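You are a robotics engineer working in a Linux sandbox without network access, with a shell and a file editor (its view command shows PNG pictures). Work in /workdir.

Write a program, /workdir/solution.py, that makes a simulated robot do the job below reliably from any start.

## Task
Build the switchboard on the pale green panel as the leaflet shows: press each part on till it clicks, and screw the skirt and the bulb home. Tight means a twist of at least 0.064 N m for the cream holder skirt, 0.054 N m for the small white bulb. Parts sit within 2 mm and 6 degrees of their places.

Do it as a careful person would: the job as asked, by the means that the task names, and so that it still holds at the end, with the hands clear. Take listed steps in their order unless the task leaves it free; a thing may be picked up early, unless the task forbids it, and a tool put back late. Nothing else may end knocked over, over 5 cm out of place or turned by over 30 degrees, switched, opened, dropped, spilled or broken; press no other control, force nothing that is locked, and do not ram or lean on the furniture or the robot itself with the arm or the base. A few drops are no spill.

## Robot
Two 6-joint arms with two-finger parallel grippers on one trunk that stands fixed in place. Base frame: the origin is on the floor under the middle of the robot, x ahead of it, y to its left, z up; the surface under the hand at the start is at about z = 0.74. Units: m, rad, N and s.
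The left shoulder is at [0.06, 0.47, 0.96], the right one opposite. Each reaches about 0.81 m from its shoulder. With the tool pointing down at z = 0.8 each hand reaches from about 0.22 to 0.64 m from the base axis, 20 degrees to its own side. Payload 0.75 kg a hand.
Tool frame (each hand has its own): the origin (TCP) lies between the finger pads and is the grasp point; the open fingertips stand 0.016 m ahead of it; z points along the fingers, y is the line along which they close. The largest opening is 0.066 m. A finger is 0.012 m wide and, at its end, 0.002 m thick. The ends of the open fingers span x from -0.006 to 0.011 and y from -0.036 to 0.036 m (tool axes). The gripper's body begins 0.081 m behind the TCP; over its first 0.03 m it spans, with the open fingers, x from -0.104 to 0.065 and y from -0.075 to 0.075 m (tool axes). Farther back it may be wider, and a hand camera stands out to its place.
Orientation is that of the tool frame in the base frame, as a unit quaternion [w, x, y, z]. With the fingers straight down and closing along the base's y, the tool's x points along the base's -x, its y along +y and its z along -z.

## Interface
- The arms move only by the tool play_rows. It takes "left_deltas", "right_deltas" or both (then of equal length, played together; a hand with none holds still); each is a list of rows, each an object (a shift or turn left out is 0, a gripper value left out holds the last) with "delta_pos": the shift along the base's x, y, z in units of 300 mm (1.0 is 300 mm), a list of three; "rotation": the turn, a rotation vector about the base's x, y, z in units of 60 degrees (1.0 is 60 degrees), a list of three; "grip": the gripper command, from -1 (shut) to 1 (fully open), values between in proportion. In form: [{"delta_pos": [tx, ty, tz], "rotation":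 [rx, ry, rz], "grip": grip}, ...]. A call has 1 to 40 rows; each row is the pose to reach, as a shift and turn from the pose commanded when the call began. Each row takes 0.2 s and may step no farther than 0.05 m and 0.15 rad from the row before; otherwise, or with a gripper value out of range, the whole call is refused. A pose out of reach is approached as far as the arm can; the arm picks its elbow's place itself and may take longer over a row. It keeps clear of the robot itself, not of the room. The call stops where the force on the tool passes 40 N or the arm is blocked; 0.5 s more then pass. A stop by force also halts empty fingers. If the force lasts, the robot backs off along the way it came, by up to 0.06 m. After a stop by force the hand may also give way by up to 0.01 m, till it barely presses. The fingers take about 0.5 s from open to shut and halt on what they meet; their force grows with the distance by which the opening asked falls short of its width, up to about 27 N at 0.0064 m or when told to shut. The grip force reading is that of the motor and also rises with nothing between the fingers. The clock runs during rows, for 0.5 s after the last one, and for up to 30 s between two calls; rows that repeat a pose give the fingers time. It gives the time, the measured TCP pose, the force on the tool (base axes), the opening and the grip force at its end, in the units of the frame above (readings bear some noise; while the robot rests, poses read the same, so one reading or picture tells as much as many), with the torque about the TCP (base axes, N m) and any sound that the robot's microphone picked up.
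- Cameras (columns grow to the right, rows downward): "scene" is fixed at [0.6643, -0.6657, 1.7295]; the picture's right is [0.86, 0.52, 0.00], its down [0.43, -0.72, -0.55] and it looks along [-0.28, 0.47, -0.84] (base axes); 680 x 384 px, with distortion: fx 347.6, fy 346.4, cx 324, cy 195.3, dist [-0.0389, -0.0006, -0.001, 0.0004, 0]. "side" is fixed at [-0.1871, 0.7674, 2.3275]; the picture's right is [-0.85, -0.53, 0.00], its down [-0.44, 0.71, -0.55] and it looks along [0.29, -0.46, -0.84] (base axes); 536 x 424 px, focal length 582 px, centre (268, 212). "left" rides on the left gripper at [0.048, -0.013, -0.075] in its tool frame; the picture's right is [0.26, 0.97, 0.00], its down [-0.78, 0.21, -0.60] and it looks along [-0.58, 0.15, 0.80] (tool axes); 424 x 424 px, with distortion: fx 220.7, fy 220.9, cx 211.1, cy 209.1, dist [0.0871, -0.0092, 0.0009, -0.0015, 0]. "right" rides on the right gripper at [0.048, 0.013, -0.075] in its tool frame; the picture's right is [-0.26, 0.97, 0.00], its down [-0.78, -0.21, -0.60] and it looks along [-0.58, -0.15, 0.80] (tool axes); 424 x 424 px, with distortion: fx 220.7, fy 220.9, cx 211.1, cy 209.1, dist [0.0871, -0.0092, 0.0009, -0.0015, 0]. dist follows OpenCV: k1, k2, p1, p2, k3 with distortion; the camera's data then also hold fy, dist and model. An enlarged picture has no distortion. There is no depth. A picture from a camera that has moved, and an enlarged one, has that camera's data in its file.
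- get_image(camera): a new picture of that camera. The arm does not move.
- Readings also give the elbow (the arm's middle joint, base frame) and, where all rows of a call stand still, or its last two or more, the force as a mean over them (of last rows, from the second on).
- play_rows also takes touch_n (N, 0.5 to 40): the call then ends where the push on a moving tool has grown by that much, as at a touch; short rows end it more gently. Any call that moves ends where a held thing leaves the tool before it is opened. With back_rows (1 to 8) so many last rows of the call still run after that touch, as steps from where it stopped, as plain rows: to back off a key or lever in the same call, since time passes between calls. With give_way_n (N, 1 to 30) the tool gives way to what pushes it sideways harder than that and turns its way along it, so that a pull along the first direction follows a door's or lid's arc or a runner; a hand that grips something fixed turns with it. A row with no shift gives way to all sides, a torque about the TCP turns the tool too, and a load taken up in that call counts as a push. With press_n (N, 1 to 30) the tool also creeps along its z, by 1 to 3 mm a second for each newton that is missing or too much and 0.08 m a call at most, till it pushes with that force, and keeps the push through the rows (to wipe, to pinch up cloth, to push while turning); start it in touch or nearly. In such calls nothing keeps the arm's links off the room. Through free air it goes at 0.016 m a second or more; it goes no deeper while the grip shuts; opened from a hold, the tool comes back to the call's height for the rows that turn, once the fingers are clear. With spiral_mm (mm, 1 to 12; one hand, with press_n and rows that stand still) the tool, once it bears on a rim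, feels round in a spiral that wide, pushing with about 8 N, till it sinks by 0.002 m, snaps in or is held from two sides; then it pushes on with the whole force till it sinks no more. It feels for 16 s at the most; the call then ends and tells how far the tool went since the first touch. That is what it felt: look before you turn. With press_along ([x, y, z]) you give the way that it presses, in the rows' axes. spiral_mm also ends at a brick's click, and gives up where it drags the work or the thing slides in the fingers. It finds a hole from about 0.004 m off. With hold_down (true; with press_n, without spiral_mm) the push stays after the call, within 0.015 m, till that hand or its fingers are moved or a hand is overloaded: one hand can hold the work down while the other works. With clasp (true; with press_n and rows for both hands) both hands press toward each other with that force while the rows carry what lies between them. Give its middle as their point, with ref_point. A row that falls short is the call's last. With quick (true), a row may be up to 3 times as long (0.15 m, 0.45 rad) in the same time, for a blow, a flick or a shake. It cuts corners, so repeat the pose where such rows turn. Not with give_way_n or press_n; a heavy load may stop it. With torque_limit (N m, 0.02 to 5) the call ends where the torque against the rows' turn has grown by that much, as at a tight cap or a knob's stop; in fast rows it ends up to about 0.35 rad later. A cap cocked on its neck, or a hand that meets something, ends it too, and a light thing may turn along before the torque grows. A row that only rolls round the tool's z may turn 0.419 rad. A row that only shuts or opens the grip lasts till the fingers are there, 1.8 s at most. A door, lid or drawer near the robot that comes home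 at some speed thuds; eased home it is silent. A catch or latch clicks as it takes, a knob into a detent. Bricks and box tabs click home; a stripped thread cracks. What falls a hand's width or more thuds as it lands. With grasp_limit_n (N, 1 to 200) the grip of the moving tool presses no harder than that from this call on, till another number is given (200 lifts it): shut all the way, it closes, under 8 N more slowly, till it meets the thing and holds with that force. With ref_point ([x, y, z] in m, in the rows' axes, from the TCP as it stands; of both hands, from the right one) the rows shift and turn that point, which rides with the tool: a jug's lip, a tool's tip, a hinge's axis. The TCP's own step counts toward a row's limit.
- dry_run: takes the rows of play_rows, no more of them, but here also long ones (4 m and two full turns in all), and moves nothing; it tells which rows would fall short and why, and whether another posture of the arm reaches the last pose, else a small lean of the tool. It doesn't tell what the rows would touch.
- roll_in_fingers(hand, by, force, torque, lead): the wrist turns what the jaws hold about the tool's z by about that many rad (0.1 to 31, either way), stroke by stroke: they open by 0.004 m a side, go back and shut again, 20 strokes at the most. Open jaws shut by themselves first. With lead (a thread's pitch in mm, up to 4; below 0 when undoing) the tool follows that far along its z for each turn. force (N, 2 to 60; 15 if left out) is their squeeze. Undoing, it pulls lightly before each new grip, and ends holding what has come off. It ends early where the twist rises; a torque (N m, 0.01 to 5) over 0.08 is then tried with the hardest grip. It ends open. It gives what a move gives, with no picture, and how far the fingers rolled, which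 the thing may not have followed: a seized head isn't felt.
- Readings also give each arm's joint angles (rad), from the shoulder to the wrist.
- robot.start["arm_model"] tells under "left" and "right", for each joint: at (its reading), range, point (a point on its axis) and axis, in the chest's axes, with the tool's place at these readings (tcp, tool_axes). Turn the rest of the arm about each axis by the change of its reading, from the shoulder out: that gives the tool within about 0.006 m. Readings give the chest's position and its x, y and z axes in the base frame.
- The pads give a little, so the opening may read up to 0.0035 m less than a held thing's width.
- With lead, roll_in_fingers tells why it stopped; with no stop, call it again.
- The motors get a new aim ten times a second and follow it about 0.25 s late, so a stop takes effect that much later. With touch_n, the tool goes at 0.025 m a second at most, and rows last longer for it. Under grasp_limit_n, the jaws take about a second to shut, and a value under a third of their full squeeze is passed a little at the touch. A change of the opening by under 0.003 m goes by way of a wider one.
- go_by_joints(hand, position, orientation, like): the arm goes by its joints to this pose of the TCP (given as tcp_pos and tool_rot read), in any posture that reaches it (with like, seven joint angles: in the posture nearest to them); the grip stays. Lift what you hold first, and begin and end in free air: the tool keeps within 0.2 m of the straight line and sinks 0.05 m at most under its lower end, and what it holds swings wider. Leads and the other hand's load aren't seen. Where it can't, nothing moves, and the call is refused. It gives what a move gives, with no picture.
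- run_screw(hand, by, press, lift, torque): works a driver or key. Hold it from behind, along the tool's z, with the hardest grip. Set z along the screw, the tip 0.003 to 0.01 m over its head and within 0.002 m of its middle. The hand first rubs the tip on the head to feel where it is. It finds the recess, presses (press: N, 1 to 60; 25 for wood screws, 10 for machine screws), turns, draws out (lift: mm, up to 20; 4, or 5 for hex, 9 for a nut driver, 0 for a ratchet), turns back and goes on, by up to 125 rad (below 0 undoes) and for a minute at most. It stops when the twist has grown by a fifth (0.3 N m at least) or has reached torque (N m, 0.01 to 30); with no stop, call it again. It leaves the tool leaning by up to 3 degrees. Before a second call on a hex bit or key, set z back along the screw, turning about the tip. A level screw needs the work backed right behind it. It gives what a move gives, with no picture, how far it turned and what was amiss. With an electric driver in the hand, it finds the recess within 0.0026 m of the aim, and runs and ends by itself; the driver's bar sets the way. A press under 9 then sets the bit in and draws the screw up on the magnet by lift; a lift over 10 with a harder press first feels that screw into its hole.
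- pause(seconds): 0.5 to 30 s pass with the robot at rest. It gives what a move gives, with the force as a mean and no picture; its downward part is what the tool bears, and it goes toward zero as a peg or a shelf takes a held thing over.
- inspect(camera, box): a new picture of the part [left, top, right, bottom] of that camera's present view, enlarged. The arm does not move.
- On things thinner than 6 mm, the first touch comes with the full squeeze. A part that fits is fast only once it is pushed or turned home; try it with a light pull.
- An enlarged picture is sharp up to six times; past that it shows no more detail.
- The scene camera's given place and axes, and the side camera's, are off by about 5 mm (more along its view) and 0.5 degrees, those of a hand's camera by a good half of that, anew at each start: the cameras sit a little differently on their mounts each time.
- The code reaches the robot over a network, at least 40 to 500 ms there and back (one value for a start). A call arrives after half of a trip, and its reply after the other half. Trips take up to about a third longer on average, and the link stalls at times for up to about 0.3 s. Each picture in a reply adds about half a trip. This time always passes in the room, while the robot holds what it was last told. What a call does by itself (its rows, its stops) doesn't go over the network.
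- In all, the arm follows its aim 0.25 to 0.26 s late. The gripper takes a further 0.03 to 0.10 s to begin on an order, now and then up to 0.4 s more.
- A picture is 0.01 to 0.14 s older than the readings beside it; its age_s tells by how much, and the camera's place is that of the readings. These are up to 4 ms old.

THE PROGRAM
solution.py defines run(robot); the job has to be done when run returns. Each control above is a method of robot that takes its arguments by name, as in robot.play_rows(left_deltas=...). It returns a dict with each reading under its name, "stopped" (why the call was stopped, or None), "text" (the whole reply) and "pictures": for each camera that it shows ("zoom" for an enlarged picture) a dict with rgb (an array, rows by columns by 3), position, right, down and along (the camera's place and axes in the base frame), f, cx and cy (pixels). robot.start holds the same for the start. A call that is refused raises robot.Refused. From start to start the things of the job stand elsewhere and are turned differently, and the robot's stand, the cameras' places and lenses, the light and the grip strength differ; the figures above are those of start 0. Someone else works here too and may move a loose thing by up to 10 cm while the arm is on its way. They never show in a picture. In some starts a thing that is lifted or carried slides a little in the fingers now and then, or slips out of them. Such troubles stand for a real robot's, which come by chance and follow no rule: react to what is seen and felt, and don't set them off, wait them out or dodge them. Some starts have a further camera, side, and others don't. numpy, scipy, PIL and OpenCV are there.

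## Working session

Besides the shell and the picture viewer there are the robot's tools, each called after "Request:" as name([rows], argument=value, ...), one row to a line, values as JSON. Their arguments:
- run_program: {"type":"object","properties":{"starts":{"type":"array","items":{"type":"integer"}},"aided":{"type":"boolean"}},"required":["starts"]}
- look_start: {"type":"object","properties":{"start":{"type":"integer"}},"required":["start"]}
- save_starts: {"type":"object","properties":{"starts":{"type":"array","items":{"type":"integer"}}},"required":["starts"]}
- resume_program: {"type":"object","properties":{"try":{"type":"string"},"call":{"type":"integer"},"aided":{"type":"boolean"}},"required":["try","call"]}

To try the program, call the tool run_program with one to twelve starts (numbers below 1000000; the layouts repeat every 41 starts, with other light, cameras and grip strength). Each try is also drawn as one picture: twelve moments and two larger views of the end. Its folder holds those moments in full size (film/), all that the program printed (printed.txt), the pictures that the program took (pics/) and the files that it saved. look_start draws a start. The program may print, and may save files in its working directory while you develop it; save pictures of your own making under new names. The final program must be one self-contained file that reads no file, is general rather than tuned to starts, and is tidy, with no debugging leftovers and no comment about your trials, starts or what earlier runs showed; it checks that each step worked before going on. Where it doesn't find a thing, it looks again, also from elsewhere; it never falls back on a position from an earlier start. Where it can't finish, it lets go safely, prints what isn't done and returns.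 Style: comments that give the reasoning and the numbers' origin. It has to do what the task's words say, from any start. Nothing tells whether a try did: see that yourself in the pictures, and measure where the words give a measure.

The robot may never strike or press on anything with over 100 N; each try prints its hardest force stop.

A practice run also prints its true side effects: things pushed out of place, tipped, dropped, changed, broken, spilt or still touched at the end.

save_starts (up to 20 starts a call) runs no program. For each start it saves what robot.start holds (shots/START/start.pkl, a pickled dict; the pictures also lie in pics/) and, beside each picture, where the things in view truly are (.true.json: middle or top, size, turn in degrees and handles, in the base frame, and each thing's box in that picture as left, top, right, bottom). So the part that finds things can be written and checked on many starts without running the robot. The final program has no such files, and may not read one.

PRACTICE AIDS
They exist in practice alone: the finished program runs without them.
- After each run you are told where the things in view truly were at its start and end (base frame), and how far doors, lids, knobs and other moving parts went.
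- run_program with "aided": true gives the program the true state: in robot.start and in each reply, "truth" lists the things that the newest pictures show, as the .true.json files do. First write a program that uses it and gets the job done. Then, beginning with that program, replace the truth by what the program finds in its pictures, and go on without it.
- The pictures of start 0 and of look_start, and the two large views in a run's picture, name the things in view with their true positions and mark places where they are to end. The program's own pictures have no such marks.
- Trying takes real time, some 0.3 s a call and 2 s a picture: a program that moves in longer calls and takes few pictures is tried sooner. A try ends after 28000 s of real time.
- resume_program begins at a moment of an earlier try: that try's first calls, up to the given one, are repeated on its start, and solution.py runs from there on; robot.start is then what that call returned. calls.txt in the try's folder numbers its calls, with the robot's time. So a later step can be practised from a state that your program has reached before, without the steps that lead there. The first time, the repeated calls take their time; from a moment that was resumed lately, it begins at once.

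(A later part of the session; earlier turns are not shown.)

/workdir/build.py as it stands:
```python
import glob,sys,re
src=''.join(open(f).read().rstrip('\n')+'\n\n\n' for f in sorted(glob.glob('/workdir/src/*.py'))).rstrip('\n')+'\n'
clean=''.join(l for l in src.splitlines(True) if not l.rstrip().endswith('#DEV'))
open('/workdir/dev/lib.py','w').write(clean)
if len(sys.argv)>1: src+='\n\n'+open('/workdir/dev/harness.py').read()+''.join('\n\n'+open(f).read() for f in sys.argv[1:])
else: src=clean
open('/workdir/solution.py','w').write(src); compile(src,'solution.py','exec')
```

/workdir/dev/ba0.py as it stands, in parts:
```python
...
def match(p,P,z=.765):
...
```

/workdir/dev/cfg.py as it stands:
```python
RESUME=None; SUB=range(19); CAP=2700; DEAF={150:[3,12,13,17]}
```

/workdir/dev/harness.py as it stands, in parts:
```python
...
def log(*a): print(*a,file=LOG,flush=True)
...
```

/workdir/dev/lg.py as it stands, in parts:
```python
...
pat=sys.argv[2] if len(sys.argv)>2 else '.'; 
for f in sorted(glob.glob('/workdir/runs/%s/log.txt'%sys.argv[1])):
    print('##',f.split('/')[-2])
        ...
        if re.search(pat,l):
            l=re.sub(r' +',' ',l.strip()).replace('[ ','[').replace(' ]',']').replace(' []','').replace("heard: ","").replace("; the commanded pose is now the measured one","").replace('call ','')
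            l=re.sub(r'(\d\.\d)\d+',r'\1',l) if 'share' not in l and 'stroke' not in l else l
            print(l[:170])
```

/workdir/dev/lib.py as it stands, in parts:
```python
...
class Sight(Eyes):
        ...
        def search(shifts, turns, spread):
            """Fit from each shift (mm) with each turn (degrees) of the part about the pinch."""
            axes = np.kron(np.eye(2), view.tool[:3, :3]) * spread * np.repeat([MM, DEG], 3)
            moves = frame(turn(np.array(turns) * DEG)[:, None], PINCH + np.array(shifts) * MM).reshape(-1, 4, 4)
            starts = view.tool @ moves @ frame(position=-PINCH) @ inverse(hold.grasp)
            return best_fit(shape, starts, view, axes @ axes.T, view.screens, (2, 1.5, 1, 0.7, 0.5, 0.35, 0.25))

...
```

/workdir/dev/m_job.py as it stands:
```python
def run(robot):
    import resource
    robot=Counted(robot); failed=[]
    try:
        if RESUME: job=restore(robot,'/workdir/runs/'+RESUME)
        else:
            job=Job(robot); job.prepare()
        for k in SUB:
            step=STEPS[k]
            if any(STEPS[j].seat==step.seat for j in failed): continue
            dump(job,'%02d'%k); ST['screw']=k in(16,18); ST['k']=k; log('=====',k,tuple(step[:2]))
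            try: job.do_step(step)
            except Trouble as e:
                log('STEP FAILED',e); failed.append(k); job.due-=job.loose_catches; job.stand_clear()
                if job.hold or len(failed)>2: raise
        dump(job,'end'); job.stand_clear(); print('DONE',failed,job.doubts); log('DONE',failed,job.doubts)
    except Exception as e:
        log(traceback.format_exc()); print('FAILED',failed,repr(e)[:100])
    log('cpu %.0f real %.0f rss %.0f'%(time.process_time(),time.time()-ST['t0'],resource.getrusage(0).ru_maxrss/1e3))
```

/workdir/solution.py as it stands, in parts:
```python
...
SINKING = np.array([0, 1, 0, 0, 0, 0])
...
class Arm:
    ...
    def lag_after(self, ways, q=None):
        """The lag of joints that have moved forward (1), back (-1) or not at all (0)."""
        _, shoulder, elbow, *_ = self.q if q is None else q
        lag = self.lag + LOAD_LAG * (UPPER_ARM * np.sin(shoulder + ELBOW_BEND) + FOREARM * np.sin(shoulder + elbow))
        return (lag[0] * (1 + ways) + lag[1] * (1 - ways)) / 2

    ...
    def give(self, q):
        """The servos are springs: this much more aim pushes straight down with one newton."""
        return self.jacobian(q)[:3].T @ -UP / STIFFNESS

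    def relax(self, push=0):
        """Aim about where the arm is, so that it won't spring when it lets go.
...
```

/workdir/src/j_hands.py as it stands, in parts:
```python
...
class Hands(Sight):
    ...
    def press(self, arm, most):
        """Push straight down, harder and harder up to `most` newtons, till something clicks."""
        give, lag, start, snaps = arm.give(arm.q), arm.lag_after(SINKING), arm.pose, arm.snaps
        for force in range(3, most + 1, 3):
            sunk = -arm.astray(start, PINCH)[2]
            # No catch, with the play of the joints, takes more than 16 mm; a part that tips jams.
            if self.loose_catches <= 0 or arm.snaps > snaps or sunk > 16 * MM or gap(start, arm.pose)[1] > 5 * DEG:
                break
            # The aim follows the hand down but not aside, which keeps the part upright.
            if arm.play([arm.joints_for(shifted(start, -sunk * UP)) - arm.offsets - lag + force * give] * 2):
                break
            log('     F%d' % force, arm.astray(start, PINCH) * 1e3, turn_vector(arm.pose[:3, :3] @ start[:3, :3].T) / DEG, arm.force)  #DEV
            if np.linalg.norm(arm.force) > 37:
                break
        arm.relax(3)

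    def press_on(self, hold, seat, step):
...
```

```bash
cd /workdir && ls -la src && cp dev/lib.py /tmp/lib_before.py && cp solution.py /tmp/solution_before.py && python3 - <<'E'
import glob
src=''.join(open(f).read().rstrip('\n')+'\n\n\n' for f in sorted(glob.glob('/workdir/src/*.py'))).rstrip('\n')+'\n'
clean=''.join(l for l in src.splitlines(True) if not l.rstrip().endswith('#DEV'))
print('src==lib',clean==open('dev/lib.py').read(), 'solution starts with src',open('solution.py').read().startswith(src))
E
for d in runs/0{24,25,26,27,28,29,30,31}_*; do n=$(ls $d | wc -l); [ $n -gt 0 ] && echo -n "$d:$n "; done; echo; ls /tmp | wc -l; ls /tmp | tr '\n' ' ' | cut -c1-900; cat dev/ov2.py
```

```text
total 168
drwxr-xr-x  2 agent agent  4096 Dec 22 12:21 .
drwxr-xr-x 10 agent agent  4096 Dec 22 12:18 ..
-rw-r--r--  1 agent agent  4076 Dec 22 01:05 a_geometry.py
-rw-r--r--  1 agent agent 15719 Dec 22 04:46 b_arm.py
-rw-r--r--  1 agent agent  5349 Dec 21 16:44 c_panel.py
-rw-r--r--  1 agent agent  7746 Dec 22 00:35 d_shapes.py
-rw-r--r--  1 agent agent  6166 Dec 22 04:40 d_table.py
-rw-r--r--  1 agent agent  8880 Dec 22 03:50 e_room.py
-rw-r--r--  1 agent agent 15320 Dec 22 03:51 f_find.py
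-rw-r--r--  1 agent agent  5239 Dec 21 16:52 f_fit.py
-rw-r--r--  1 agent agent 18165 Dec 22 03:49 g_plan.py
-rw-r--r--  1 agent agent 11056 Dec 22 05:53 h_work.py
-rw-r--r--  1 agent agent 11083 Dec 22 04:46 i_sight.py
-rw-r--r--  1 agent agent 15160 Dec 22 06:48 j_hands.py
-rw-r--r--  1 agent agent  6695 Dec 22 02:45 k_screw.py
-rw-r--r--  1 agent agent 10674 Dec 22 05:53 l_job.py
src==lib True solution starts with src True

6
bash_jobs.1000 bash_tool_6c58881f-d9d2-4830-8121-18970e060288 c.py cup.py lib_before.py solution_before.py 
import sys; sys.path.insert(0,'/workdir/dev')
from util import *
S=int(sys.argv[1]); n=int(sys.argv[2]); ims=[]
for a in sys.argv[3:]:
    d,pat=a.split(':')
    for p in pat.split(','):
        for f in sorted(glob.glob('/workdir/runs/%s/ov_%s*.jpg'%(d,p))):
            im=cv2.resize(cv2.imread(f)[...,::-1],(S,S),interpolation=cv2.INTER_AREA).copy(); cv2.putText(im,d.split('start')[-1]+' '+f.split('ov_')[-1][:-4],(3,14),0,.45,(255,255,0),1,cv2.LINE_AA); ims.append(im)
save('a.png',grid(ims,min(n,len(ims)))); print(len(ims))
```

```bash
cd /workdir && cat > dev/ed.py <<'E'
def sub(p,pairs):
    p='/workdir/src/'+p; s=open(p).read()
    for a,b in pairs:
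        assert s.count(a)==1,(p,a,s.count(a))
        s=s.replace(a,b)
    open(p,'w').write(s)
def between(p,a,b):
    s=open('/workdir/src/'+p).read(); i=s.index(a); return s[i:s.index(b,i)]
E
cat > dev/sm.py <<'E'
import sys,re,glob,collections
for f in sorted(glob.glob('/workdir/runs/%s/log.txt'%sys.argv[1]),key=lambda f:int(re.findall(r'start(\d+)',f)[0])):
    L=open(f).read(); print('##',f.split('/')[-2],re.findall(r'cpu.*',L)[-1:] ,re.findall(r'DONE.*',L))
    parts=re.split(r'===== ',L); calls=[int(c) for c in re.findall(r'== state \w+ call (\d+)',L)]+[max([0]+[int(c) for c in re.findall(r'call (\d+)',L)])]
    for k,p in enumerate(parts):
        tr=collections.Counter(re.sub(r'^Trouble |the |[\d.]+','',t)[:60] for t in re.findall(r'TROUBLE (.*?) [\w>]*\n',p))
        pops=len(re.findall(r'!! .*pop',p)); n=calls[k]-calls[k-1] if 0<k<len(calls) else 0
        if tr or pops>int(sys.argv[2] if len(sys.argv)>2 else 0) or 'UNBAL' in p or 'FAILED' in p or n>210:
            print('  ',re.sub(r"[(']|,.*",'',p.split('\n')[0])[:18] if k else 'prep','n%d'%n,'pop%d'%pops if pops else '','UNBAL' if 'UNBAL' in p else '','FAILED' if 'STEP FAILED' in p else '',dict(tr) or '')
E
cat > dev/st.py <<'E'
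import sys,re,glob
# usage: st.py RUN STEP REGEX [first last]
L=open('/workdir/runs/%s/log.txt'%sys.argv[1]).read(); p=[p for p in L.split('===== ') if p.startswith(sys.argv[2]+' ')][0]
out=[]
for l in p.split('\n'):
    if re.search(sys.argv[3],l):
        l=re.sub(r' +',' ',l.strip()).replace('[ ','[').replace(' ]',']').replace(' []','').replace("heard: ","").replace("; the commanded pose is now the measured one","").replace('call ','').replace('share ','')
        l=re.sub(r'\[[^\]\']*\]',lambda m:re.sub(r'(\d\.\d)\d+',r'\1',m.group(0)),l) if 'place' not in l else l
        out.append(l[:150])
a,b=(int(sys.argv[4]),int(sys.argv[5])) if len(sys.argv)>4 else (0,60)
print('##',sys.argv[1],sys.argv[2],len(out)); print('\n'.join(out[a:b]))
E
echo "RESUME=None; SUB=[11,13]; CAP=1100; DEAF={s:[13] for s in range(200)}" > dev/cfg.py; python3 build.py dev/cfg.py dev/m_job.py
```

```text
(no output)
```

Request:
run_program(starts=[150,109,114,67,68,73,78,79,76,65,71,99])

```text
start 150: the program ran to its end; ended at 411 s after 235 calls; force stops 0; side effects: none; picture: runs/032_start150/film.png
truly, at the start (base frame, m): black circuit breaker middle [0.64, 0.271, 0.761], turned 41.0 degrees; white fuse base middle [0.554, 0.383, 0.758], turned 81.0 degrees; white fuse carrier middle [0.341, 0.451, 0.753], turned -111.0 degrees; brown fuse base middle [0.597, -0.001, 0.758], turned -124.0 degrees; brown fuse carrier middle [0.295, 0.3, 0.753], turned 22.0 degrees; cream light switch middle [0.612, 0.075, 0.759], turned 54.0 degrees; cream light switch middle [0.452, 0.27, 0.761], turned -83.0 degrees; cream light switch middle [0.388, 0.192, 0.761], turned 39.0 degrees; rubber cable bush middle [0.544, 0.167, 0.757], turned 126.0 degrees; rubber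 cable bush middle [0.509, 0.135, 0.757], turned 115.0 degrees; pilot lamp body middle [0.405, 0.437, 0.752], turned -111.0 degrees; red lamp lens middle [0.485, 0.362, 0.757], turned 80.0 degrees; grey fan regulator middle [0.332, -0.351, 0.766], turned -172.0 degrees; black regulator knob middle [0.623, -0.232, 0.752], turned -106.0 degrees; outlet contact base middle [0.508, -0.345, 0.759], turned 106.0 degrees; white outlet cover middle [0.588, -0.374, 0.755], turned -61.0 degrees
truly, at the end (base frame, m): black circuit breaker middle [0.64, 0.271, 0.761], turned 41.0 degrees; white fuse base middle [0.554, 0.383, 0.758], turned 81.0 degrees; white fuse carrier middle [0.341, 0.451, 0.753], turned -111.0 degrees; brown fuse base middle [0.597, -0.001, 0.758], turned -124.0 degrees; brown fuse carrier middle [0.295, 0.3, 0.753], turned 22.0 degrees; cream light switch middle [0.612, 0.075, 0.759], turned 54.0 degrees; cream light switch middle [0.452, 0.27, 0.761], turned -83.0 degrees; cream light switch middle [0.388, 0.192, 0.761], turned 39.0 degrees; rubber cable bush middle [0.544, 0.167, 0.757], turned 126.0 degrees; rubber cable bush middle [0.509, 0.135, 0.757], turned 116.0 degrees; pilot lamp body middle [0.495, -0.052, 0.776], turned -11.0 degrees; red lamp lens middle [0.495, -0.052, 0.789], turned 177.0 degrees; grey fan regulator middle [0.332, -0.351, 0.766], turned -172.0 degrees; black regulator knob middle [0.623, -0.232, 0.752], turned -106.0 degrees; outlet contact base middle [0.508, -0.345, 0.759], turned 106.0 degrees; white outlet cover middle [0.588, -0.374, 0.755], turned -61.0 degrees
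DONE [] {}

start 109: the program ran to its end; ended at 606 s after 370 calls; force stops 1, the hardest at 40 N; side effects: none; picture: runs/032_start109/film.png
truly, at the start (base frame, m): black circuit breaker middle [0.64, 0.271, 0.761], turned 41.0 degrees; white fuse base middle [0.554, 0.383, 0.758], turned 81.0 degrees; white fuse carrier middle [0.341, 0.451, 0.753], turned -111.0 degrees; brown fuse base middle [0.597, -0.001, 0.758], turned -124.0 degrees; brown fuse carrier middle [0.295, 0.3, 0.753], turned 22.0 degrees; cream light switch middle [0.612, 0.075, 0.759], turned 54.0 degrees; cream light switch middle [0.452, 0.27, 0.761], turned -83.0 degrees; cream light switch middle [0.388, 0.192, 0.761], turned 39.0 degrees; rubber cable bush middle [0.544, 0.167, 0.757], turned 126.0 degrees; rubber cable bush middle [0.509, 0.135, 0.757], turned 115.0 degrees; pilot lamp body middle [0.405, 0.437, 0.752], turned -111.0 degrees; red lamp lens middle [0.485, 0.362, 0.757], turned 80.0 degrees; grey fan regulator middle [0.332, -0.351, 0.766], turned -172.0 degrees; black regulator knob middle [0.623, -0.232, 0.752], turned -106.0 degrees; outlet contact base middle [0.508, -0.345, 0.759], turned 106.0 degrees; white outlet cover middle [0.588, -0.374, 0.755], turned -61.0 degrees
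truly, at the end (base frame, m): black circuit breaker middle [0.64, 0.271, 0.761], turned 41.0 degrees; white fuse base middle [0.554, 0.383, 0.758], turned 81.0 degrees; white fuse carrier middle [0.341, 0.451, 0.753], turned -111.0 degrees; brown fuse base middle [0.597, -0.001, 0.758], turned -124.0 degrees; brown fuse carrier middle [0.295, 0.3, 0.753], turned 22.0 degrees; cream light switch middle [0.613, 0.076, 0.759], turned 53.0 degrees; cream light switch middle [0.452, 0.27, 0.761], turned -83.0 degrees; cream light switch middle [0.388, 0.192, 0.761], turned 39.0 degrees; rubber cable bush middle [0.544, 0.167, 0.757], turned 126.0 degrees; rubber cable bush middle [0.509, 0.135, 0.757], turned 116.0 degrees; pilot lamp body middle [0.494, -0.051, 0.776], turned -44.0 degrees; red lamp lens middle [0.494, -0.051, 0.789], turned 146.0 degrees; grey fan regulator middle [0.332, -0.351, 0.766], turned -172.0 degrees; black regulator knob middle [0.623, -0.232, 0.752], turned -106.0 degrees; outlet contact base middle [0.508, -0.345, 0.759], turned 106.0 degrees; white outlet cover middle [0.588, -0.374, 0.755], turned -61.0 degrees
FAILED [] SystemError('dev time cap')

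start 114: the program ran to its end; ended at 402 s after 232 calls; force stops 0; side effects: none; picture: runs/032_start114/film.png
truly, at the start (base frame, m): black circuit breaker middle [0.317, 0.157, 0.77], turned 89.0 degrees; white fuse base middle [0.66, 0.314, 0.749], turned -81.0 degrees; white fuse carrier middle [0.294, 0.318, 0.757], turned -87.0 degrees; brown fuse base middle [0.652, 0.235, 0.749], turned 4.0 degrees; brown fuse carrier middle [0.304, 0.453, 0.753], turned 0.0 degrees; cream light switch middle [0.509, 0.352, 0.761], turned 162.0 degrees; cream light switch middle [0.418, 0.475, 0.752], turned 149.0 degrees; cream light switch middle [0.293, 0.107, 0.752], turned -2.0 degrees; rubber cable bush middle [0.572, 0.384, 0.757], turned 107.0 degrees; rubber cable bush middle [0.277, 0.403, 0.748], turned -57.0 degrees; pilot lamp body middle [0.566, 0.134, 0.761], turned -96.0 degrees; red lamp lens middle [0.524, 0.411, 0.748], turned -154.0 degrees; grey fan regulator middle [0.335, -0.427, 0.766], turned 83.0 degrees; black regulator knob middle [0.398, -0.306, 0.757], turned 28.0 degrees; outlet contact base middle [0.611, -0.221, 0.758], turned 37.0 degrees; white outlet cover middle [0.455, -0.267, 0.755], turned 180.0 degrees
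truly, at the end (base frame, m): black circuit breaker middle [0.317, 0.157, 0.77], turned 89.0 degrees; white fuse base middle [0.66, 0.314, 0.749], turned -81.0 degrees; white fuse carrier middle [0.294, 0.318, 0.757], turned -87.0 degrees; brown fuse base middle [0.652, 0.235, 0.749], turned 4.0 degrees; brown fuse carrier middle [0.304, 0.453, 0.753], turned 0.0 degrees; cream light switch middle [0.509, 0.352, 0.761], turned 162.0 degrees; cream light switch middle [0.418, 0.475, 0.752], turned 149.0 degrees; cream light switch middle [0.293, 0.107, 0.752], turned -2.0 degrees; rubber cable bush middle [0.572, 0.384, 0.757], turned 107.0 degrees; rubber cable bush middle [0.277, 0.403, 0.748], turned -57.0 degrees; pilot lamp body middle [0.494, -0.051, 0.776], turned -145.0 degrees; red lamp lens middle [0.494, -0.051, 0.789], turned 61.0 degrees; grey fan regulator middle [0.335, -0.427, 0.766], turned 83.0 degrees; black regulator knob middle [0.398, -0.306, 0.757], turned 28.0 degrees; outlet contact base middle [0.611, -0.221, 0.758], turned 37.0 degrees; white outlet cover middle [0.455, -0.267, 0.755], turned 180.0 degrees
DONE [] {}

start 67: the program ran to its end; ended at 672 s after 347 calls; force stops 0; side effects: none; picture: runs/032_start67/film.png
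truly, at the start (base frame, m): black circuit breaker middle [0.618, -0.101, 0.768], turned -151.0 degrees; white fuse base middle [0.481, 0.453, 0.749], turned -72.0 degrees; white fuse carrier middle [0.584, 0.142, 0.762], turned -79.0 degrees; brown fuse base middle [0.594, 0.02, 0.758], turned 92.0 degrees; brown fuse carrier middle [0.379, 0.222, 0.762], turned 3.0 degrees; cream light switch middle [0.32, 0.285, 0.761], turned 60.0 degrees; cream light switch middle [0.286, 0.369, 0.752], turned 164.0 degrees; cream light switch middle [0.4, 0.379, 0.761], turned 96.0 degrees; rubber cable bush middle [0.4, 0.335, 0.757], turned 39.0 degrees; rubber cable bush middle [0.296, -0.057, 0.748], turned 173.0 degrees; pilot lamp body middle [0.603, 0.321, 0.761], turned -20.0 degrees; red lamp lens middle [0.543, 0.197, 0.757], turned -3.0 degrees; grey fan regulator middle [0.511, -0.428, 0.766], turned -56.0 degrees; black regulator knob middle [0.322, -0.356, 0.757], turned -12.0 degrees; outlet contact base middle [0.381, -0.459, 0.756], turned -145.0 degrees; white outlet cover middle [0.427, -0.301, 0.755], turned 156.0 degrees
truly, at the end (base frame, m): black circuit breaker middle [0.487, -0.35, 0.77], turned 135.0 degrees; white fuse base middle [0.481, 0.453, 0.749], turned -72.0 degrees; white fuse carrier middle [0.584, 0.142, 0.762], turned -79.0 degrees; brown fuse base middle [0.532, 0.354, 0.758], turned 30.0 degrees; brown fuse carrier middle [0.379, 0.222, 0.762], turned 3.0 degrees; cream light switch middle [0.32, 0.285, 0.761], turned 60.0 degrees; cream light switch middle [0.286, 0.369, 0.752], turned 164.0 degrees; cream light switch middle [0.4, 0.379, 0.761], turned 96.0 degrees; rubber cable bush middle [0.4, 0.335, 0.757], turned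 39.0 degrees; rubber cable bush middle [0.296, -0.057, 0.748], turned 173.0 degrees; pilot lamp body middle [0.495, -0.052, 0.776], turned 22.0 degrees; red lamp lens middle [0.495, -0.052, 0.789], turned -98.0 degrees; grey fan regulator middle [0.511, -0.428, 0.766], turned -56.0 degrees; black regulator knob middle [0.322, -0.356, 0.757], turned -12.0 degrees; outlet contact base middle [0.381, -0.46, 0.756], turned -145.0 degrees; white outlet cover middle [0.427, -0.301, 0.755], turned 156.0 degrees
FAILED [] SystemError('dev time cap')

start 68: the program ran to its end; ended at 576 s after 366 calls; force stops 1, the hardest at 40 N; side effects: none; picture: runs/032_start68/film.png
truly, at the start (base frame, m): black circuit breaker middle [0.64, 0.271, 0.761], turned 41.0 degrees; white fuse base middle [0.554, 0.383, 0.758], turned 81.0 degrees; white fuse carrier middle [0.341, 0.451, 0.753], turned -111.0 degrees; brown fuse base middle [0.597, -0.001, 0.758], turned -124.0 degrees; brown fuse carrier middle [0.295, 0.3, 0.753], turned 22.0 degrees; cream light switch middle [0.612, 0.075, 0.759], turned 54.0 degrees; cream light switch middle [0.452, 0.27, 0.761], turned -83.0 degrees; cream light switch middle [0.388, 0.192, 0.761], turned 39.0 degrees; rubber cable bush middle [0.544, 0.167, 0.757], turned 126.0 degrees; rubber cable bush middle [0.509, 0.135, 0.757], turned 115.0 degrees; pilot lamp body middle [0.405, 0.437, 0.752], turned -111.0 degrees; red lamp lens middle [0.485, 0.362, 0.757], turned 80.0 degrees; grey fan regulator middle [0.332, -0.351, 0.766], turned -172.0 degrees; black regulator knob middle [0.623, -0.232, 0.752], turned -106.0 degrees; outlet contact base middle [0.508, -0.345, 0.759], turned 106.0 degrees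; white outlet cover middle [0.588, -0.374, 0.755], turned -61.0 degrees
truly, at the end (base frame, m): black circuit breaker middle [0.64, 0.271, 0.761], turned 41.0 degrees; white fuse base middle [0.554, 0.383, 0.758], turned 81.0 degrees; white fuse carrier middle [0.341, 0.451, 0.753], turned -111.0 degrees; brown fuse base middle [0.597, -0.001, 0.758], turned -124.0 degrees; brown fuse carrier middle [0.295, 0.3, 0.753], turned 22.0 degrees; cream light switch middle [0.612, 0.075, 0.759], turned 54.0 degrees; cream light switch middle [0.452, 0.27, 0.761], turned -83.0 degrees; cream light switch middle [0.388, 0.192, 0.761], turned 39.0 degrees; rubber cable bush middle [0.544, 0.167, 0.757], turned 126.0 degrees; rubber cable bush middle [0.509, 0.135, 0.757], turned 116.0 degrees; pilot lamp body middle [0.495, -0.052, 0.776], turned -5.0 degrees; red lamp lens middle [0.495, -0.052, 0.789], turned -75.0 degrees; grey fan regulator middle [0.332, -0.351, 0.766], turned -172.0 degrees; black regulator knob middle [0.623, -0.232, 0.752], turned -106.0 degrees; outlet contact base middle [0.508, -0.345, 0.759], turned 106.0 degrees; white outlet cover middle [0.588, -0.374, 0.755], turned -61.0 degrees
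DONE [] {'lamp body': 1}

start 73: the program ran to its end; ended at 564 s after 384 calls; force stops 0; side effects: none; picture: runs/032_start73/film.png
truly, at the start (base frame, m): black circuit breaker middle [0.317, 0.157, 0.77], turned 89.0 degrees; white fuse base middle [0.66, 0.314, 0.749], turned -81.0 degrees; white fuse carrier middle [0.294, 0.318, 0.757], turned -87.0 degrees; brown fuse base middle [0.652, 0.235, 0.749], turned 4.0 degrees; brown fuse carrier middle [0.304, 0.453, 0.753], turned 0.0 degrees; cream light switch middle [0.509, 0.352, 0.761], turned 162.0 degrees; cream light switch middle [0.418, 0.475, 0.752], turned 149.0 degrees; cream light switch middle [0.293, 0.107, 0.752], turned -2.0 degrees; rubber cable bush middle [0.572, 0.384, 0.757], turned 107.0 degrees; rubber cable bush middle [0.277, 0.403, 0.748], turned -57.0 degrees; pilot lamp body middle [0.566, 0.134, 0.761], turned -96.0 degrees; red lamp lens middle [0.524, 0.411, 0.748], turned -154.0 degrees; grey fan regulator middle [0.335, -0.427, 0.766], turned 83.0 degrees; black regulator knob middle [0.398, -0.306, 0.757], turned 28.0 degrees; outlet contact base middle [0.611, -0.221, 0.758], turned 37.0 degrees; white outlet cover middle [0.455, -0.267, 0.755], turned 180.0 degrees
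truly, at the end (base frame, m): black circuit breaker middle [0.317, 0.157, 0.77], turned 89.0 degrees; white fuse base middle [0.66, 0.314, 0.749], turned -81.0 degrees; white fuse carrier middle [0.294, 0.318, 0.757], turned -87.0 degrees; brown fuse base middle [0.652, 0.235, 0.749], turned 4.0 degrees; brown fuse carrier middle [0.304, 0.453, 0.753], turned 0.0 degrees; cream light switch middle [0.509, 0.352, 0.761], turned 162.0 degrees; cream light switch middle [0.418, 0.475, 0.752], turned 149.0 degrees; cream light switch middle [0.293, 0.107, 0.752], turned -2.0 degrees; rubber cable bush middle [0.572, 0.384, 0.757], turned 107.0 degrees; rubber cable bush middle [0.277, 0.403, 0.748], turned -57.0 degrees; pilot lamp body middle [0.494, -0.051, 0.776], turned -135.0 degrees; red lamp lens middle [0.494, -0.051, 0.789], turned 63.0 degrees; grey fan regulator middle [0.335, -0.427, 0.766], turned 83.0 degrees; black regulator knob middle [0.398, -0.306, 0.757], turned 28.0 degrees; outlet contact base middle [0.612, -0.221, 0.757], turned 36.0 degrees; white outlet cover middle [0.455, -0.267, 0.755], turned 180.0 degrees
DONE [] {'lamp body': 1}

start 78: the program ran to its end; ended at 648 s after 396 calls; force stops 0; side effects: none; picture: runs/032_start78/film.png
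truly, at the start (base frame, m): black circuit breaker middle [0.371, 0.35, 0.77], turned 81.0 degrees; white fuse base middle [0.299, 0.405, 0.749], turned -20.0 degrees; white fuse carrier middle [0.483, 0.415, 0.753], turned -122.0 degrees; brown fuse base middle [0.296, 0.304, 0.749], turned 9.0 degrees; brown fuse carrier middle [0.341, 0.465, 0.753], turned -99.0 degrees; cream light switch middle [0.621, 0.249, 0.752], turned 177.0 degrees; cream light switch middle [0.373, 0.193, 0.761], turned 127.0 degrees; cream light switch middle [0.512, 0.301, 0.761], turned -95.0 degrees; rubber cable bush middle [0.71, 0.283, 0.748], turned -88.0 degrees; rubber cable bush middle [0.631, 0.061, 0.748], turned -41.0 degrees; pilot lamp body middle [0.581, 0.121, 0.761], turned 79.0 degrees; red lamp lens middle [0.585, 0.392, 0.757], turned -177.0 degrees; grey fan regulator middle [0.601, -0.31, 0.766], turned -120.0 degrees; black regulator knob middle [0.343, -0.523, 0.748], turned -99.0 degrees; outlet contact base middle [0.424, -0.296, 0.759], turned 174.0 degrees; white outlet cover middle [0.609, -0.388, 0.754], turned 123.0 degrees
truly, at the end (base frame, m): black circuit breaker middle [0.371, 0.35, 0.77], turned 81.0 degrees; white fuse base middle [0.299, 0.405, 0.749], turned -20.0 degrees; white fuse carrier middle [0.483, 0.415, 0.753], turned -122.0 degrees; brown fuse base middle [0.296, 0.304, 0.749], turned 9.0 degrees; brown fuse carrier middle [0.341, 0.465, 0.753], turned -99.0 degrees; cream light switch middle [0.621, 0.249, 0.752], turned 177.0 degrees; cream light switch middle [0.373, 0.193, 0.761], turned 127.0 degrees; cream light switch middle [0.512, 0.301, 0.761], turned -95.0 degrees; rubber cable bush middle [0.71, 0.283, 0.748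], turned -88.0 degrees; rubber cable bush middle [0.631, 0.061, 0.748], turned -41.0 degrees; pilot lamp body middle [0.494, -0.052, 0.776], turned 96.0 degrees; red lamp lens middle [0.494, -0.052, 0.789], turned -166.0 degrees; grey fan regulator middle [0.6, -0.31, 0.766], turned -120.0 degrees; black regulator knob middle [0.343, -0.523, 0.748], turned -99.0 degrees; outlet contact base middle [0.424, -0.296, 0.759], turned 174.0 degrees; white outlet cover middle [0.609, -0.388, 0.754], turned 123.0 degrees
DONE [] {'lamp body': 1}

start 79: the program ran to its end; ended at 656 s after 342 calls; force stops 0; side effects: none; picture: runs/032_start79/film.png
truly, at the start (base frame, m): black circuit breaker middle [0.37, 0.325, 0.77], turned -41.0 degrees; white fuse base middle [0.592, 0.058, 0.758], turned -65.0 degrees; white fuse carrier middle [0.299, 0.495, 0.753], turned 161.0 degrees; brown fuse base middle [0.544, 0.475, 0.758], turned -124.0 degrees; brown fuse carrier middle [0.599, 0.158, 0.762], turned 126.0 degrees; cream light switch middle [0.625, 0.409, 0.757], turned -131.0 degrees; cream light switch middle [0.315, 0.57, 0.752], turned 146.0 degrees; cream light switch middle [0.338, 0.252, 0.761], turned -146.0 degrees; rubber cable bush middle [0.48, 0.303, 0.757], turned 66.0 degrees; rubber cable bush middle [0.449, 0.232, 0.757], turned 118.0 degrees; pilot lamp body middle [0.538, 0.56, 0.752], turned 96.0 degrees; red lamp lens middle [0.456, 0.564, 0.748], turned -75.0 degrees; grey fan regulator middle [0.52, -0.317, 0.766], turned 1.0 degrees; black regulator knob middle [0.332, -0.158, 0.757], turned -44.0 degrees; outlet contact base middle [0.602, -0.112, 0.759], turned 60.0 degrees; white outlet cover middle [0.406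, -0.419, 0.746], turned -114.0 degrees
truly, at the end (base frame, m): black circuit breaker middle [0.37, 0.325, 0.77], turned -41.0 degrees; white fuse base middle [0.592, 0.058, 0.758], turned -65.0 degrees; white fuse carrier middle [0.299, 0.495, 0.753], turned 161.0 degrees; brown fuse base middle [0.544, 0.475, 0.758], turned -124.0 degrees; brown fuse carrier middle [0.599, 0.158, 0.762], turned 126.0 degrees; cream light switch middle [0.625, 0.409, 0.757], turned -132.0 degrees; cream light switch middle [0.315, 0.57, 0.752], turned 146.0 degrees; cream light switch middle [0.338, 0.252, 0.761], turned -146.0 degrees; rubber cable bush middle [0.48, 0.303, 0.757], turned 65.0 degrees; rubber cable bush middle [0.449, 0.232, 0.757], turned 118.0 degrees; pilot lamp body middle [0.494, 0.049, 0.775], turned -106.0 degrees; red lamp lens middle [0.494, 0.049, 0.789], turned 78.0 degrees; grey fan regulator middle [0.52, -0.317, 0.766], turned 1.0 degrees; black regulator knob middle [0.332, -0.158, 0.757], turned -44.0 degrees; outlet contact base middle [0.602, -0.112, 0.759], turned 60.0 degrees; white outlet cover middle [0.406, -0.419, 0.746], turned -114.0 degrees
FAILED [] SystemError('dev time cap')

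start 76: the program ran to its end; ended at 587 s after 380 calls; force stops 1, the hardest at 40 N; side effects: none; picture: runs/032_start76/film.png
truly, at the start (base frame, m): black circuit breaker middle [0.329, 0.304, 0.77], turned 58.0 degrees; white fuse base middle [0.452, 0.463, 0.749], turned -97.0 degrees; white fuse carrier middle [0.64, 0.334, 0.751], turned -143.0 degrees; brown fuse base middle [0.552, 0.156, 0.758], turned 102.0 degrees; brown fuse carrier middle [0.489, 0.315, 0.762], turned -157.0 degrees; cream light switch middle [0.328, 0.216, 0.761], turned -1.0 degrees; cream light switch middle [0.34, 0.467, 0.752], turned -35.0 degrees; cream light switch middle [0.369, 0.174, 0.761], turned -174.0 degrees; rubber cable bush middle [0.593, 0.098, 0.757], turned -142.0 degrees; rubber cable bush middle [0.425, 0.404, 0.746], turned -40.0 degrees; pilot lamp body middle [0.359, 0.385, 0.761], turned 54.0 degrees; red lamp lens middle [0.524, 0.449, 0.748], turned -140.0 degrees; grey fan regulator middle [0.47, -0.225, 0.766], turned -5.0 degrees; black regulator knob middle [0.409, -0.369, 0.757], turned 2.0 degrees; outlet contact base middle [0.452, -0.439, 0.759], turned -83.0 degrees; white outlet cover middle [0.557, -0.397, 0.755], turned 116.0 degrees
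truly, at the end (base frame, m): black circuit breaker middle [0.329, 0.304, 0.77], turned 58.0 degrees; white fuse base middle [0.452, 0.463, 0.749], turned -97.0 degrees; white fuse carrier middle [0.64, 0.334, 0.751], turned -143.0 degrees; brown fuse base middle [0.552, 0.156, 0.758], turned 102.0 degrees; brown fuse carrier middle [0.489, 0.315, 0.762], turned -157.0 degrees; cream light switch middle [0.328, 0.216, 0.761], turned -1.0 degrees; cream light switch middle [0.34, 0.467, 0.752], turned -35.0 degrees; cream light switch middle [0.369, 0.174, 0.761], turned -174.0 degrees; rubber cable bush middle [0.593, 0.098, 0.757], turned -142.0 degrees; rubber cable bush middle [0.425, 0.404, 0.746], turned -40.0 degrees; pilot lamp body middle [0.494, -0.051, 0.776], turned -121.0 degrees; red lamp lens middle [0.494, -0.051, 0.789], turned 31.0 degrees; grey fan regulator middle [0.47, -0.225, 0.766], turned -5.0 degrees; black regulator knob middle [0.409, -0.369, 0.757], turned 2.0 degrees; outlet contact base middle [0.452, -0.439, 0.759], turned -83.0 degrees; white outlet cover middle [0.557, -0.397, 0.755], turned 116.0 degrees
DONE [] {'lamp body': 1}

start 65: the program ran to its end; ended at 546 s after 255 calls; force stops 0; side effects: none; picture: runs/032_start65/film.png
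truly, at the start (base frame, m): black circuit breaker middle [0.645, 0.104, 0.77], turned -72.0 degrees; white fuse base middle [0.419, 0.454, 0.749], turned 75.0 degrees; white fuse carrier middle [0.569, 0.365, 0.762], turned -33.0 degrees; brown fuse base middle [0.473, 0.178, 0.758], turned 148.0 degrees; brown fuse carrier middle [0.334, 0.006, 0.751], turned 25.0 degrees; cream light switch middle [0.348, 0.283, 0.757], turned -98.0 degrees; cream light switch middle [0.575, 0.203, 0.761], turned -126.0 degrees; cream light switch middle [0.434, 0.295, 0.761], turned 3.0 degrees; rubber cable bush middle [0.673, 0.322, 0.748], turned -78.0 degrees; rubber cable bush middle [0.629, 0.368, 0.757], turned 136.0 degrees; pilot lamp body middle [0.449, 0.34, 0.761], turned -91.0 degrees; red lamp lens middle [0.643, 0.247, 0.757], turned -116.0 degrees; grey fan regulator middle [0.429, -0.436, 0.766], turned -176.0 degrees; black regulator knob middle [0.467, -0.373, 0.757], turned -113.0 degrees; outlet contact base middle [0.582, -0.222, 0.759], turned 108.0 degrees; white outlet cover middle [0.561, -0.387, 0.755], turned -42.0 degrees
truly, at the end (base frame, m): black circuit breaker middle [0.32, 0.385, 0.761], turned 163.0 degrees; white fuse base middle [0.419, 0.454, 0.749], turned 75.0 degrees; white fuse carrier middle [0.569, 0.365, 0.762], turned -33.0 degrees; brown fuse base middle [0.473, 0.178, 0.758], turned 148.0 degrees; brown fuse carrier middle [0.334, 0.006, 0.751], turned 25.0 degrees; cream light switch middle [0.348, 0.283, 0.757], turned -98.0 degrees; cream light switch middle [0.575, 0.203, 0.761], turned -126.0 degrees; cream light switch middle [0.434, 0.295, 0.761], turned 3.0 degrees; rubber cable bush middle [0.673, 0.322, 0.748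], turned -78.0 degrees; rubber cable bush middle [0.629, 0.368, 0.757], turned 136.0 degrees; pilot lamp body middle [0.544, -0.053, 0.776], turned 8.0 degrees; red lamp lens middle [0.544, -0.053, 0.789], turned -98.0 degrees; grey fan regulator middle [0.429, -0.436, 0.766], turned -176.0 degrees; black regulator knob middle [0.467, -0.373, 0.757], turned -113.0 degrees; outlet contact base middle [0.582, -0.222, 0.759], turned 108.0 degrees; white outlet cover middle [0.561, -0.387, 0.755], turned -42.0 degrees
DONE [] {}

start 71: the program ran to its end; ended at 463 s after 248 calls; force stops 0; side effects: none; picture: runs/032_start71/film.png
truly, at the start (base frame, m): black circuit breaker middle [0.49, 0.098, 0.77], turned 97.0 degrees; white fuse base middle [0.593, -0.125, 0.758], turned 132.0 degrees; white fuse carrier middle [0.54, 0.374, 0.751], turned -109.0 degrees; brown fuse base middle [0.61, 0.034, 0.757], turned -107.0 degrees; brown fuse carrier middle [0.435, 0.406, 0.753], turned -73.0 degrees; cream light switch middle [0.294, -0.1, 0.755], turned -155.0 degrees; cream light switch middle [0.394, 0.177, 0.761], turned -36.0 degrees; cream light switch middle [0.296, 0.339, 0.752], turned -26.0 degrees; rubber cable bush middle [0.315, 0.418, 0.748], turned 117.0 degrees; rubber cable bush middle [0.465, 0.341, 0.757], turned -161.0 degrees; pilot lamp body middle [0.622, 0.235, 0.749], turned 90.0 degrees; red lamp lens middle [0.546, 0.189, 0.757], turned -118.0 degrees; grey fan regulator middle [0.467, -0.266, 0.766], turned 115.0 degrees; black regulator knob middle [0.406, -0.303, 0.757], turned -120.0 degrees; outlet contact base middle [0.45, -0.509, 0.755], turned 91.0 degrees; white outlet cover middle [0.352, -0.562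, 0.746], turned -112.0 degrees
truly, at the end (base frame, m): black circuit breaker middle [0.49, 0.098, 0.77], turned 97.0 degrees; white fuse base middle [0.593, -0.125, 0.758], turned 132.0 degrees; white fuse carrier middle [0.54, 0.374, 0.751], turned -109.0 degrees; brown fuse base middle [0.61, 0.034, 0.757], turned -107.0 degrees; brown fuse carrier middle [0.435, 0.406, 0.753], turned -73.0 degrees; cream light switch middle [0.294, -0.1, 0.755], turned -155.0 degrees; cream light switch middle [0.394, 0.177, 0.761], turned -36.0 degrees; cream light switch middle [0.296, 0.339, 0.752], turned -26.0 degrees; rubber cable bush middle [0.315, 0.418, 0.748], turned 117.0 degrees; rubber cable bush middle [0.465, 0.341, 0.757], turned -161.0 degrees; pilot lamp body middle [0.494, -0.102, 0.776], turned -5.0 degrees; red lamp lens middle [0.494, -0.102, 0.789], turned -49.0 degrees; grey fan regulator middle [0.467, -0.266, 0.766], turned 115.0 degrees; black regulator knob middle [0.406, -0.303, 0.757], turned -120.0 degrees; outlet contact base middle [0.45, -0.51, 0.755], turned 91.0 degrees; white outlet cover middle [0.352, -0.562, 0.746], turned -112.0 degrees
DONE [] {}

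start 99: the program ran to its end; ended at 670 s after 367 calls; force stops 0; side effects: none; picture: runs/032_start99/film.png
truly, at the start (base frame, m): black circuit breaker middle [0.411, 0.128, 0.77], turned -2.0 degrees; white fuse base middle [0.294, 0.258, 0.758], turned 117.0 degrees; white fuse carrier middle [0.445, 0.414, 0.753], turned 157.0 degrees; brown fuse base middle [0.473, 0.177, 0.758], turned 80.0 degrees; brown fuse carrier middle [0.329, 0.096, 0.762], turned -57.0 degrees; cream light switch middle [0.49, 0.305, 0.761], turned -131.0 degrees; cream light switch middle [0.257, -0.126, 0.758], turned -27.0 degrees; cream light switch middle [0.587, 0.157, 0.752], turned -151.0 degrees; rubber cable bush middle [0.57, -0.146, 0.746], turned 90.0 degrees; rubber cable bush middle [0.512, -0.115, 0.757], turned -144.0 degrees; pilot lamp body middle [0.246, 0.203, 0.752], turned -57.0 degrees; red lamp lens middle [0.621, 0.251, 0.748], turned -119.0 degrees; grey fan regulator middle [0.36, -0.259, 0.766], turned 30.0 degrees; black regulator knob middle [0.57, -0.306, 0.748], turned -126.0 degrees; outlet contact base middle [0.496, -0.462, 0.759], turned 103.0 degrees; white outlet cover middle [0.315, -0.44, 0.755], turned -55.0 degrees
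truly, at the end (base frame, m): black circuit breaker middle [0.411, 0.128, 0.77], turned -2.0 degrees; white fuse base middle [0.294, 0.258, 0.758], turned 117.0 degrees; white fuse carrier middle [0.445, 0.414, 0.753], turned 157.0 degrees; brown fuse base middle [0.473, 0.177, 0.758], turned 80.0 degrees; brown fuse carrier middle [0.329, 0.096, 0.762], turned -57.0 degrees; cream light switch middle [0.49, 0.305, 0.761], turned -131.0 degrees; cream light switch middle [0.256, -0.126, 0.758], turned -23.0 degrees; cream light switch middle [0.587, 0.157, 0.752], turned -151.0 degrees; rubber cable bush middle [0.57, -0.146, 0.746], turned 90.0 degrees; rubber cable bush middle [0.512, -0.115, 0.757], turned -144.0 degrees; pilot lamp body middle [0.444, -0.101, 0.776], turned 48.0 degrees; red lamp lens middle [0.444, -0.101, 0.789], turned 130.0 degrees; grey fan regulator middle [0.36, -0.259, 0.766], turned 30.0 degrees; black regulator knob middle [0.57, -0.306, 0.748], turned -126.0 degrees; outlet contact base middle [0.496, -0.462, 0.759], turned 103.0 degrees; white outlet cover middle [0.315, -0.44, 0.755], turned -55.0 degrees
FAILED [] SystemError('dev time cap')
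```

```bash
cd /workdir; nproc; free -g | head -2; python3 dev/sm.py '032_*' 0 | cut -c1-200; python3 - <<'E'
import re,glob
for f in sorted(glob.glob('runs/032_*/log.txt')):
    p=open(f).read().split('===== 13')[1]
    out=[]
    last=''
    for l in p.split('\n'):
        m=re.match(r'\s+F(\d+)',l)
        if m: last=m.group(1)
        if 'tips' in l or ' at ' in l: last='0'
        m=re.search(r"!! call \d+ (\S+) \['heard: ([a-z, ]*)",l)
        if m:
            w=m.group(1); out.append(('T' if 'push_home' in w else 'G')+':'+w.split('>')[-1][:5]+(last if w.endswith('press') else '')+'='+m.group(2).replace('snap','S').replace('pop','P'))
        if 'fast?' in l: out.append(l.strip()[:10])
    print(f[9:18],' '.join(out))
E
```

```text
2
               total        used        free      shared  buff/cache   available
Mem:               3           0           3           0           0           3
## 032_start65 ['cpu 47 real 883 rss 243'] ['DONE [] {}']
   13 lens n91 pop2   
## 032_start67 ['cpu 60 real 1100 rss 241'] []
   13 lens n161 pop6   
## 032_start68 ['cpu 51 real 980 rss 255'] ["DONE [] {'lamp body': 1}"]
   13 lens n213 pop8 UNBAL  
## 032_start71 ['cpu 76 real 844 rss 258'] ['DONE [] {}']
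   13 lens n82 pop2   
## 032_start73 ['cpu 42 real 1017 rss 239'] ["DONE [] {'lamp body': 1}"]
   13 lens n243 pop8 UNBAL  
## 032_start76 ['cpu 47 real 1042 rss 249'] ["DONE [] {'lamp body': 1}"]
   13 lens n233 pop7 UNBAL  
## 032_start78 ['cpu 54 real 1027 rss 255'] ["DONE [] {'lamp body': 1}"]
   13 lens n242 pop7 UNBAL  
## 032_start79 ['cpu 46 real 1101 rss 247'] []
   13 lens n197 pop9   
## 032_start99 ['cpu 51 real 1100 rss 235'] []
   13 lens n224 pop8 UNBAL  
## 032_start109 ['cpu 50 real 1100 rss 263'] ["DONE',failed,job.doubts); log('DONE',failed,job.doubts)"]
   13 lens n222 pop7 UNBAL  
## 032_start114 ['cpu 43 real 710 rss 270'] ['DONE [] {}']
   13 lens n71 pop1   
## 032_start150 ['cpu 46 real 763 rss 257'] ['DONE [] {}']
   13 lens n85 pop2   
start109/ T:press0= T:press3=P G:open_=S G:press0=P G:press6=S G:relax=P G:open_=S T:press3=P G:press0=S T:press0=P G:press0=S T:steer=P G:press0=S T:steer=P G:press0=S
start114/ G:open_=P T:press0= G:press0=S fast? 0.90
start150/ T:press0=, P G:press0=S G:relax=P fast? 0.78 G:press0=S
start65/l T:steer= T:press0=P G:open_=S G:relax=P fast? -1.3 G:press0=S
start67/l T:press0= T:press3=P G:open_=S G:open_=P G:press0=S G:press9=P G:press12=S T:press0=P G:press0=S T:press3=P G:open_=S T:steer=P G:open_=S
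start68/l T:press0=, P G:press0=S G:press0=P G:press3=S G:open_=P G:press0=S T:press0=P G:press0=S T:press3=P G:press0=S T:press0=P G:open_=S T:press6=P G:press0=S T:press9=P G:press0=S
start71/l T:press0= T:press6=P G:press0=S G:press3=P fast? -2.1 G:open_=S
start73/l T:steer= T:press6=P G:press0=S G:press12=P G:press15=S T:press3=P G:open_=S T:steer=P G:press0=S T:press0=P G:open_=S T:press3=P G:open_=S T:press0=P T:press9=S T:relax=P G:open_=S
start76/l T:press0=, P G:press0=S G:press0=P G:press3=S T:press9=P G:open_=S T:press0=P G:open_=S T:press0=P G:open_=S T:press0=P G:open_=S T:press3=P G:open_=S
start78/l T:press0= T:press3=P G:press0=S G:open_=P G:press0=S T:press12=P G:open_=S T:press3=P G:press0=S T:press3=P G:press0=S T:press9=P G:press0=S T:press0=P G:open_=S
start79/l G:steer=P T:press0= G:open_=S G:open_=P G:press0=S G:open_=P G:press0=S T:press3=P G:open_=S, P G:press9=S T:press12=P G:press0=S G:relax=P T:steer=S T:press3=P G:press0=S T:press6=P
start99/l T:steer= T:press6=P G:press0=S G:press6=P G:press9=S T:steer=P G:open_=S G:press0=P G:press6=S T:press0=P G:open_=S T:press3=P G:press0=S T:press0=P G:open_=S T:steer=P G:press0=S
```

```bash
cd /workdir && cat > /tmp/e6.py <<'E'
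exec(open('/workdir/dev/ed.py').read())
sub('j_hands.py',[('''        give, lag, start, snaps = arm.give(arm.q), arm.lag_after(SINKING), arm.pose, arm.snaps
''','''        give, lag, start, snaps, pops = arm.give(arm.q), arm.lag_after(SINKING), arm.pose, arm.snaps, arm.pops
'''),
('''            if np.linalg.norm(arm.force) > 37:
                break
        arm.relax(3)
''','''            # The robot stops at 40 N. A stack that has come loose under the fingertips could topple.
            if np.linalg.norm(arm.force) > 37 or arm.pops > pops and not self.hold:
                break
        arm.relax(3)
''')])
E
python3 /tmp/e6.py && python3 build.py && cat > dev/lint.py <<'E'
import ast,re,collections
s=open('/workdir/solution.py').read(); t=ast.parse(s)
used=collections.Counter()
for n in ast.walk(t):
    if isinstance(n,ast.Name) and isinstance(n.ctx,ast.Load): used[n.id]+=1
    if isinstance(n,ast.Attribute) and isinstance(n.ctx,ast.Load): used[n.attr]+=1
for n in ast.walk(t):
    if isinstance(n,(ast.FunctionDef,ast.ClassDef)) and not used[n.name] and n.name not in('__init__','run'): print('unused def',n.name)
    if isinstance(n,ast.Attribute) and isinstance(n.ctx,ast.Store) and not used[n.attr]: print('unused attr',n.attr,n.lineno)
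    if isinstance(n,ast.alias) and not used[(n.asname or n.name).split('.')[0]]: print('unused import',n.name)
    if isinstance(n,ast.FunctionDef):
        ld={x.id for x in ast.walk(n) if isinstance(x,ast.Name) and isinstance(x.ctx,ast.Load)}
        for x in ast.walk(n):
            if isinstance(x,ast.Name) and isinstance(x.ctx,ast.Store) and x.id not in ld and x.id!='_': print('unused local',n.name,x.id,x.lineno)
            if isinstance(x,ast.arg) and x.arg not in ld and x.arg not in('self','_'): print('unused arg',n.name,x.arg)
for n in t.body:
    if isinstance(n,ast.Assign):
        for x in ast.walk(n):
            if isinstance(x,ast.Name) and isinstance(x.ctx,ast.Store) and not used[x.id]: print('unused global',x.id)
L=s.split('\n'); print(len(L),'lines; over 120:',[i+1 for i,l in enumerate(L) if len(l)>120])
for i,l in enumerate(L):
    if re.search(r'\b(log|show|state|trace|where|open|pickle)\(|DEV|\b[Ss]tarts? \d|\bruns?\b|\btrials?\b|practice|earlier',l): print(i+1,l)
E
python3 dev/lint.py; sed -n 1,30p solution.py
```

```text
unused attr torque 232
unused attr squeeze 233
unused global TABLE_Z
2670 lines; over 120: [398]
321             # a move shows only the edge it has run along.
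659         marks = np.where(front_a != front_b, 1.0, self.edge_marks * front_a)
754     """The parts' shapes, as fitted to close pictures of them. x runs along the long side."""
984                 heights = np.where(over, np.maximum(heights, high[2]), heights)
990                 heights = np.where(over, np.maximum(heights, place[2] + top), heights)
1021     light = off[..., 0] / np.where(off[..., 0] < 0, spread[0], spread[1])
1027     logs = np.log(cv2.resize(view.rgb.astype(np.float32), None, fx=0.5, fy=0.5,
1274         light = cv2.GaussianBlur(np.log(view.rgb.astype(np.float32) + 14), (0, 0), 1.1)
1296     run = unit(view.project(points + 1e-4 * ways)[0] - pixels)
1297     normal = np.c_[-run[:, 1], run[:, 0]]
1310     # An edge counts by its slope (0.015 a pixel is thrice the grain) and if it runs the right way.
1426     costs[ids] += np.where(body > 4 * MM, 3 * (1 - body / (16 * MM)) ** 2, np.inf)
1431         costs[which] += np.where(tips > 0.8 * MM, 4 * (1 - tips / (5 * MM)) ** 2, np.inf)
2253         # The tips' end runs from x = -2 to 7 mm; under a leaning hand its lower corner bears.
2380             costs = np.where(np.abs(q - np.roll(q, 1, 0)).max(-1) < 3 * NOTCH, costs, np.inf)
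2654 def run(robot):
import collections
import contextlib
import copy
import itertools

import cv2
import numpy as np
from scipy.optimize import least_squares
from scipy.spatial.transform import Rotation

MM = 0.001
DEG = np.pi / 180
UP = np.array([0.0, 0.0, 1.0])


# ---------------------------------------------------------------------------------------------
# Poses and pictures
# ---------------------------------------------------------------------------------------------

def spin(axis, angle):
    """Turn about the x (0), y (1) or z (2) axis; `angle` may be an array."""
    angle = np.asarray(angle, float)
    i, j = (axis + 1) % 3, (axis + 2) % 3
    m = np.zeros(angle.shape + (3, 3))
    m[..., axis, axis] = 1
    m[..., i, i] = m[..., j, j] = np.cos(angle)
    m[..., j, i] = np.sin(angle)
    m[..., i, j] = -m[..., j, i]
    return m
```

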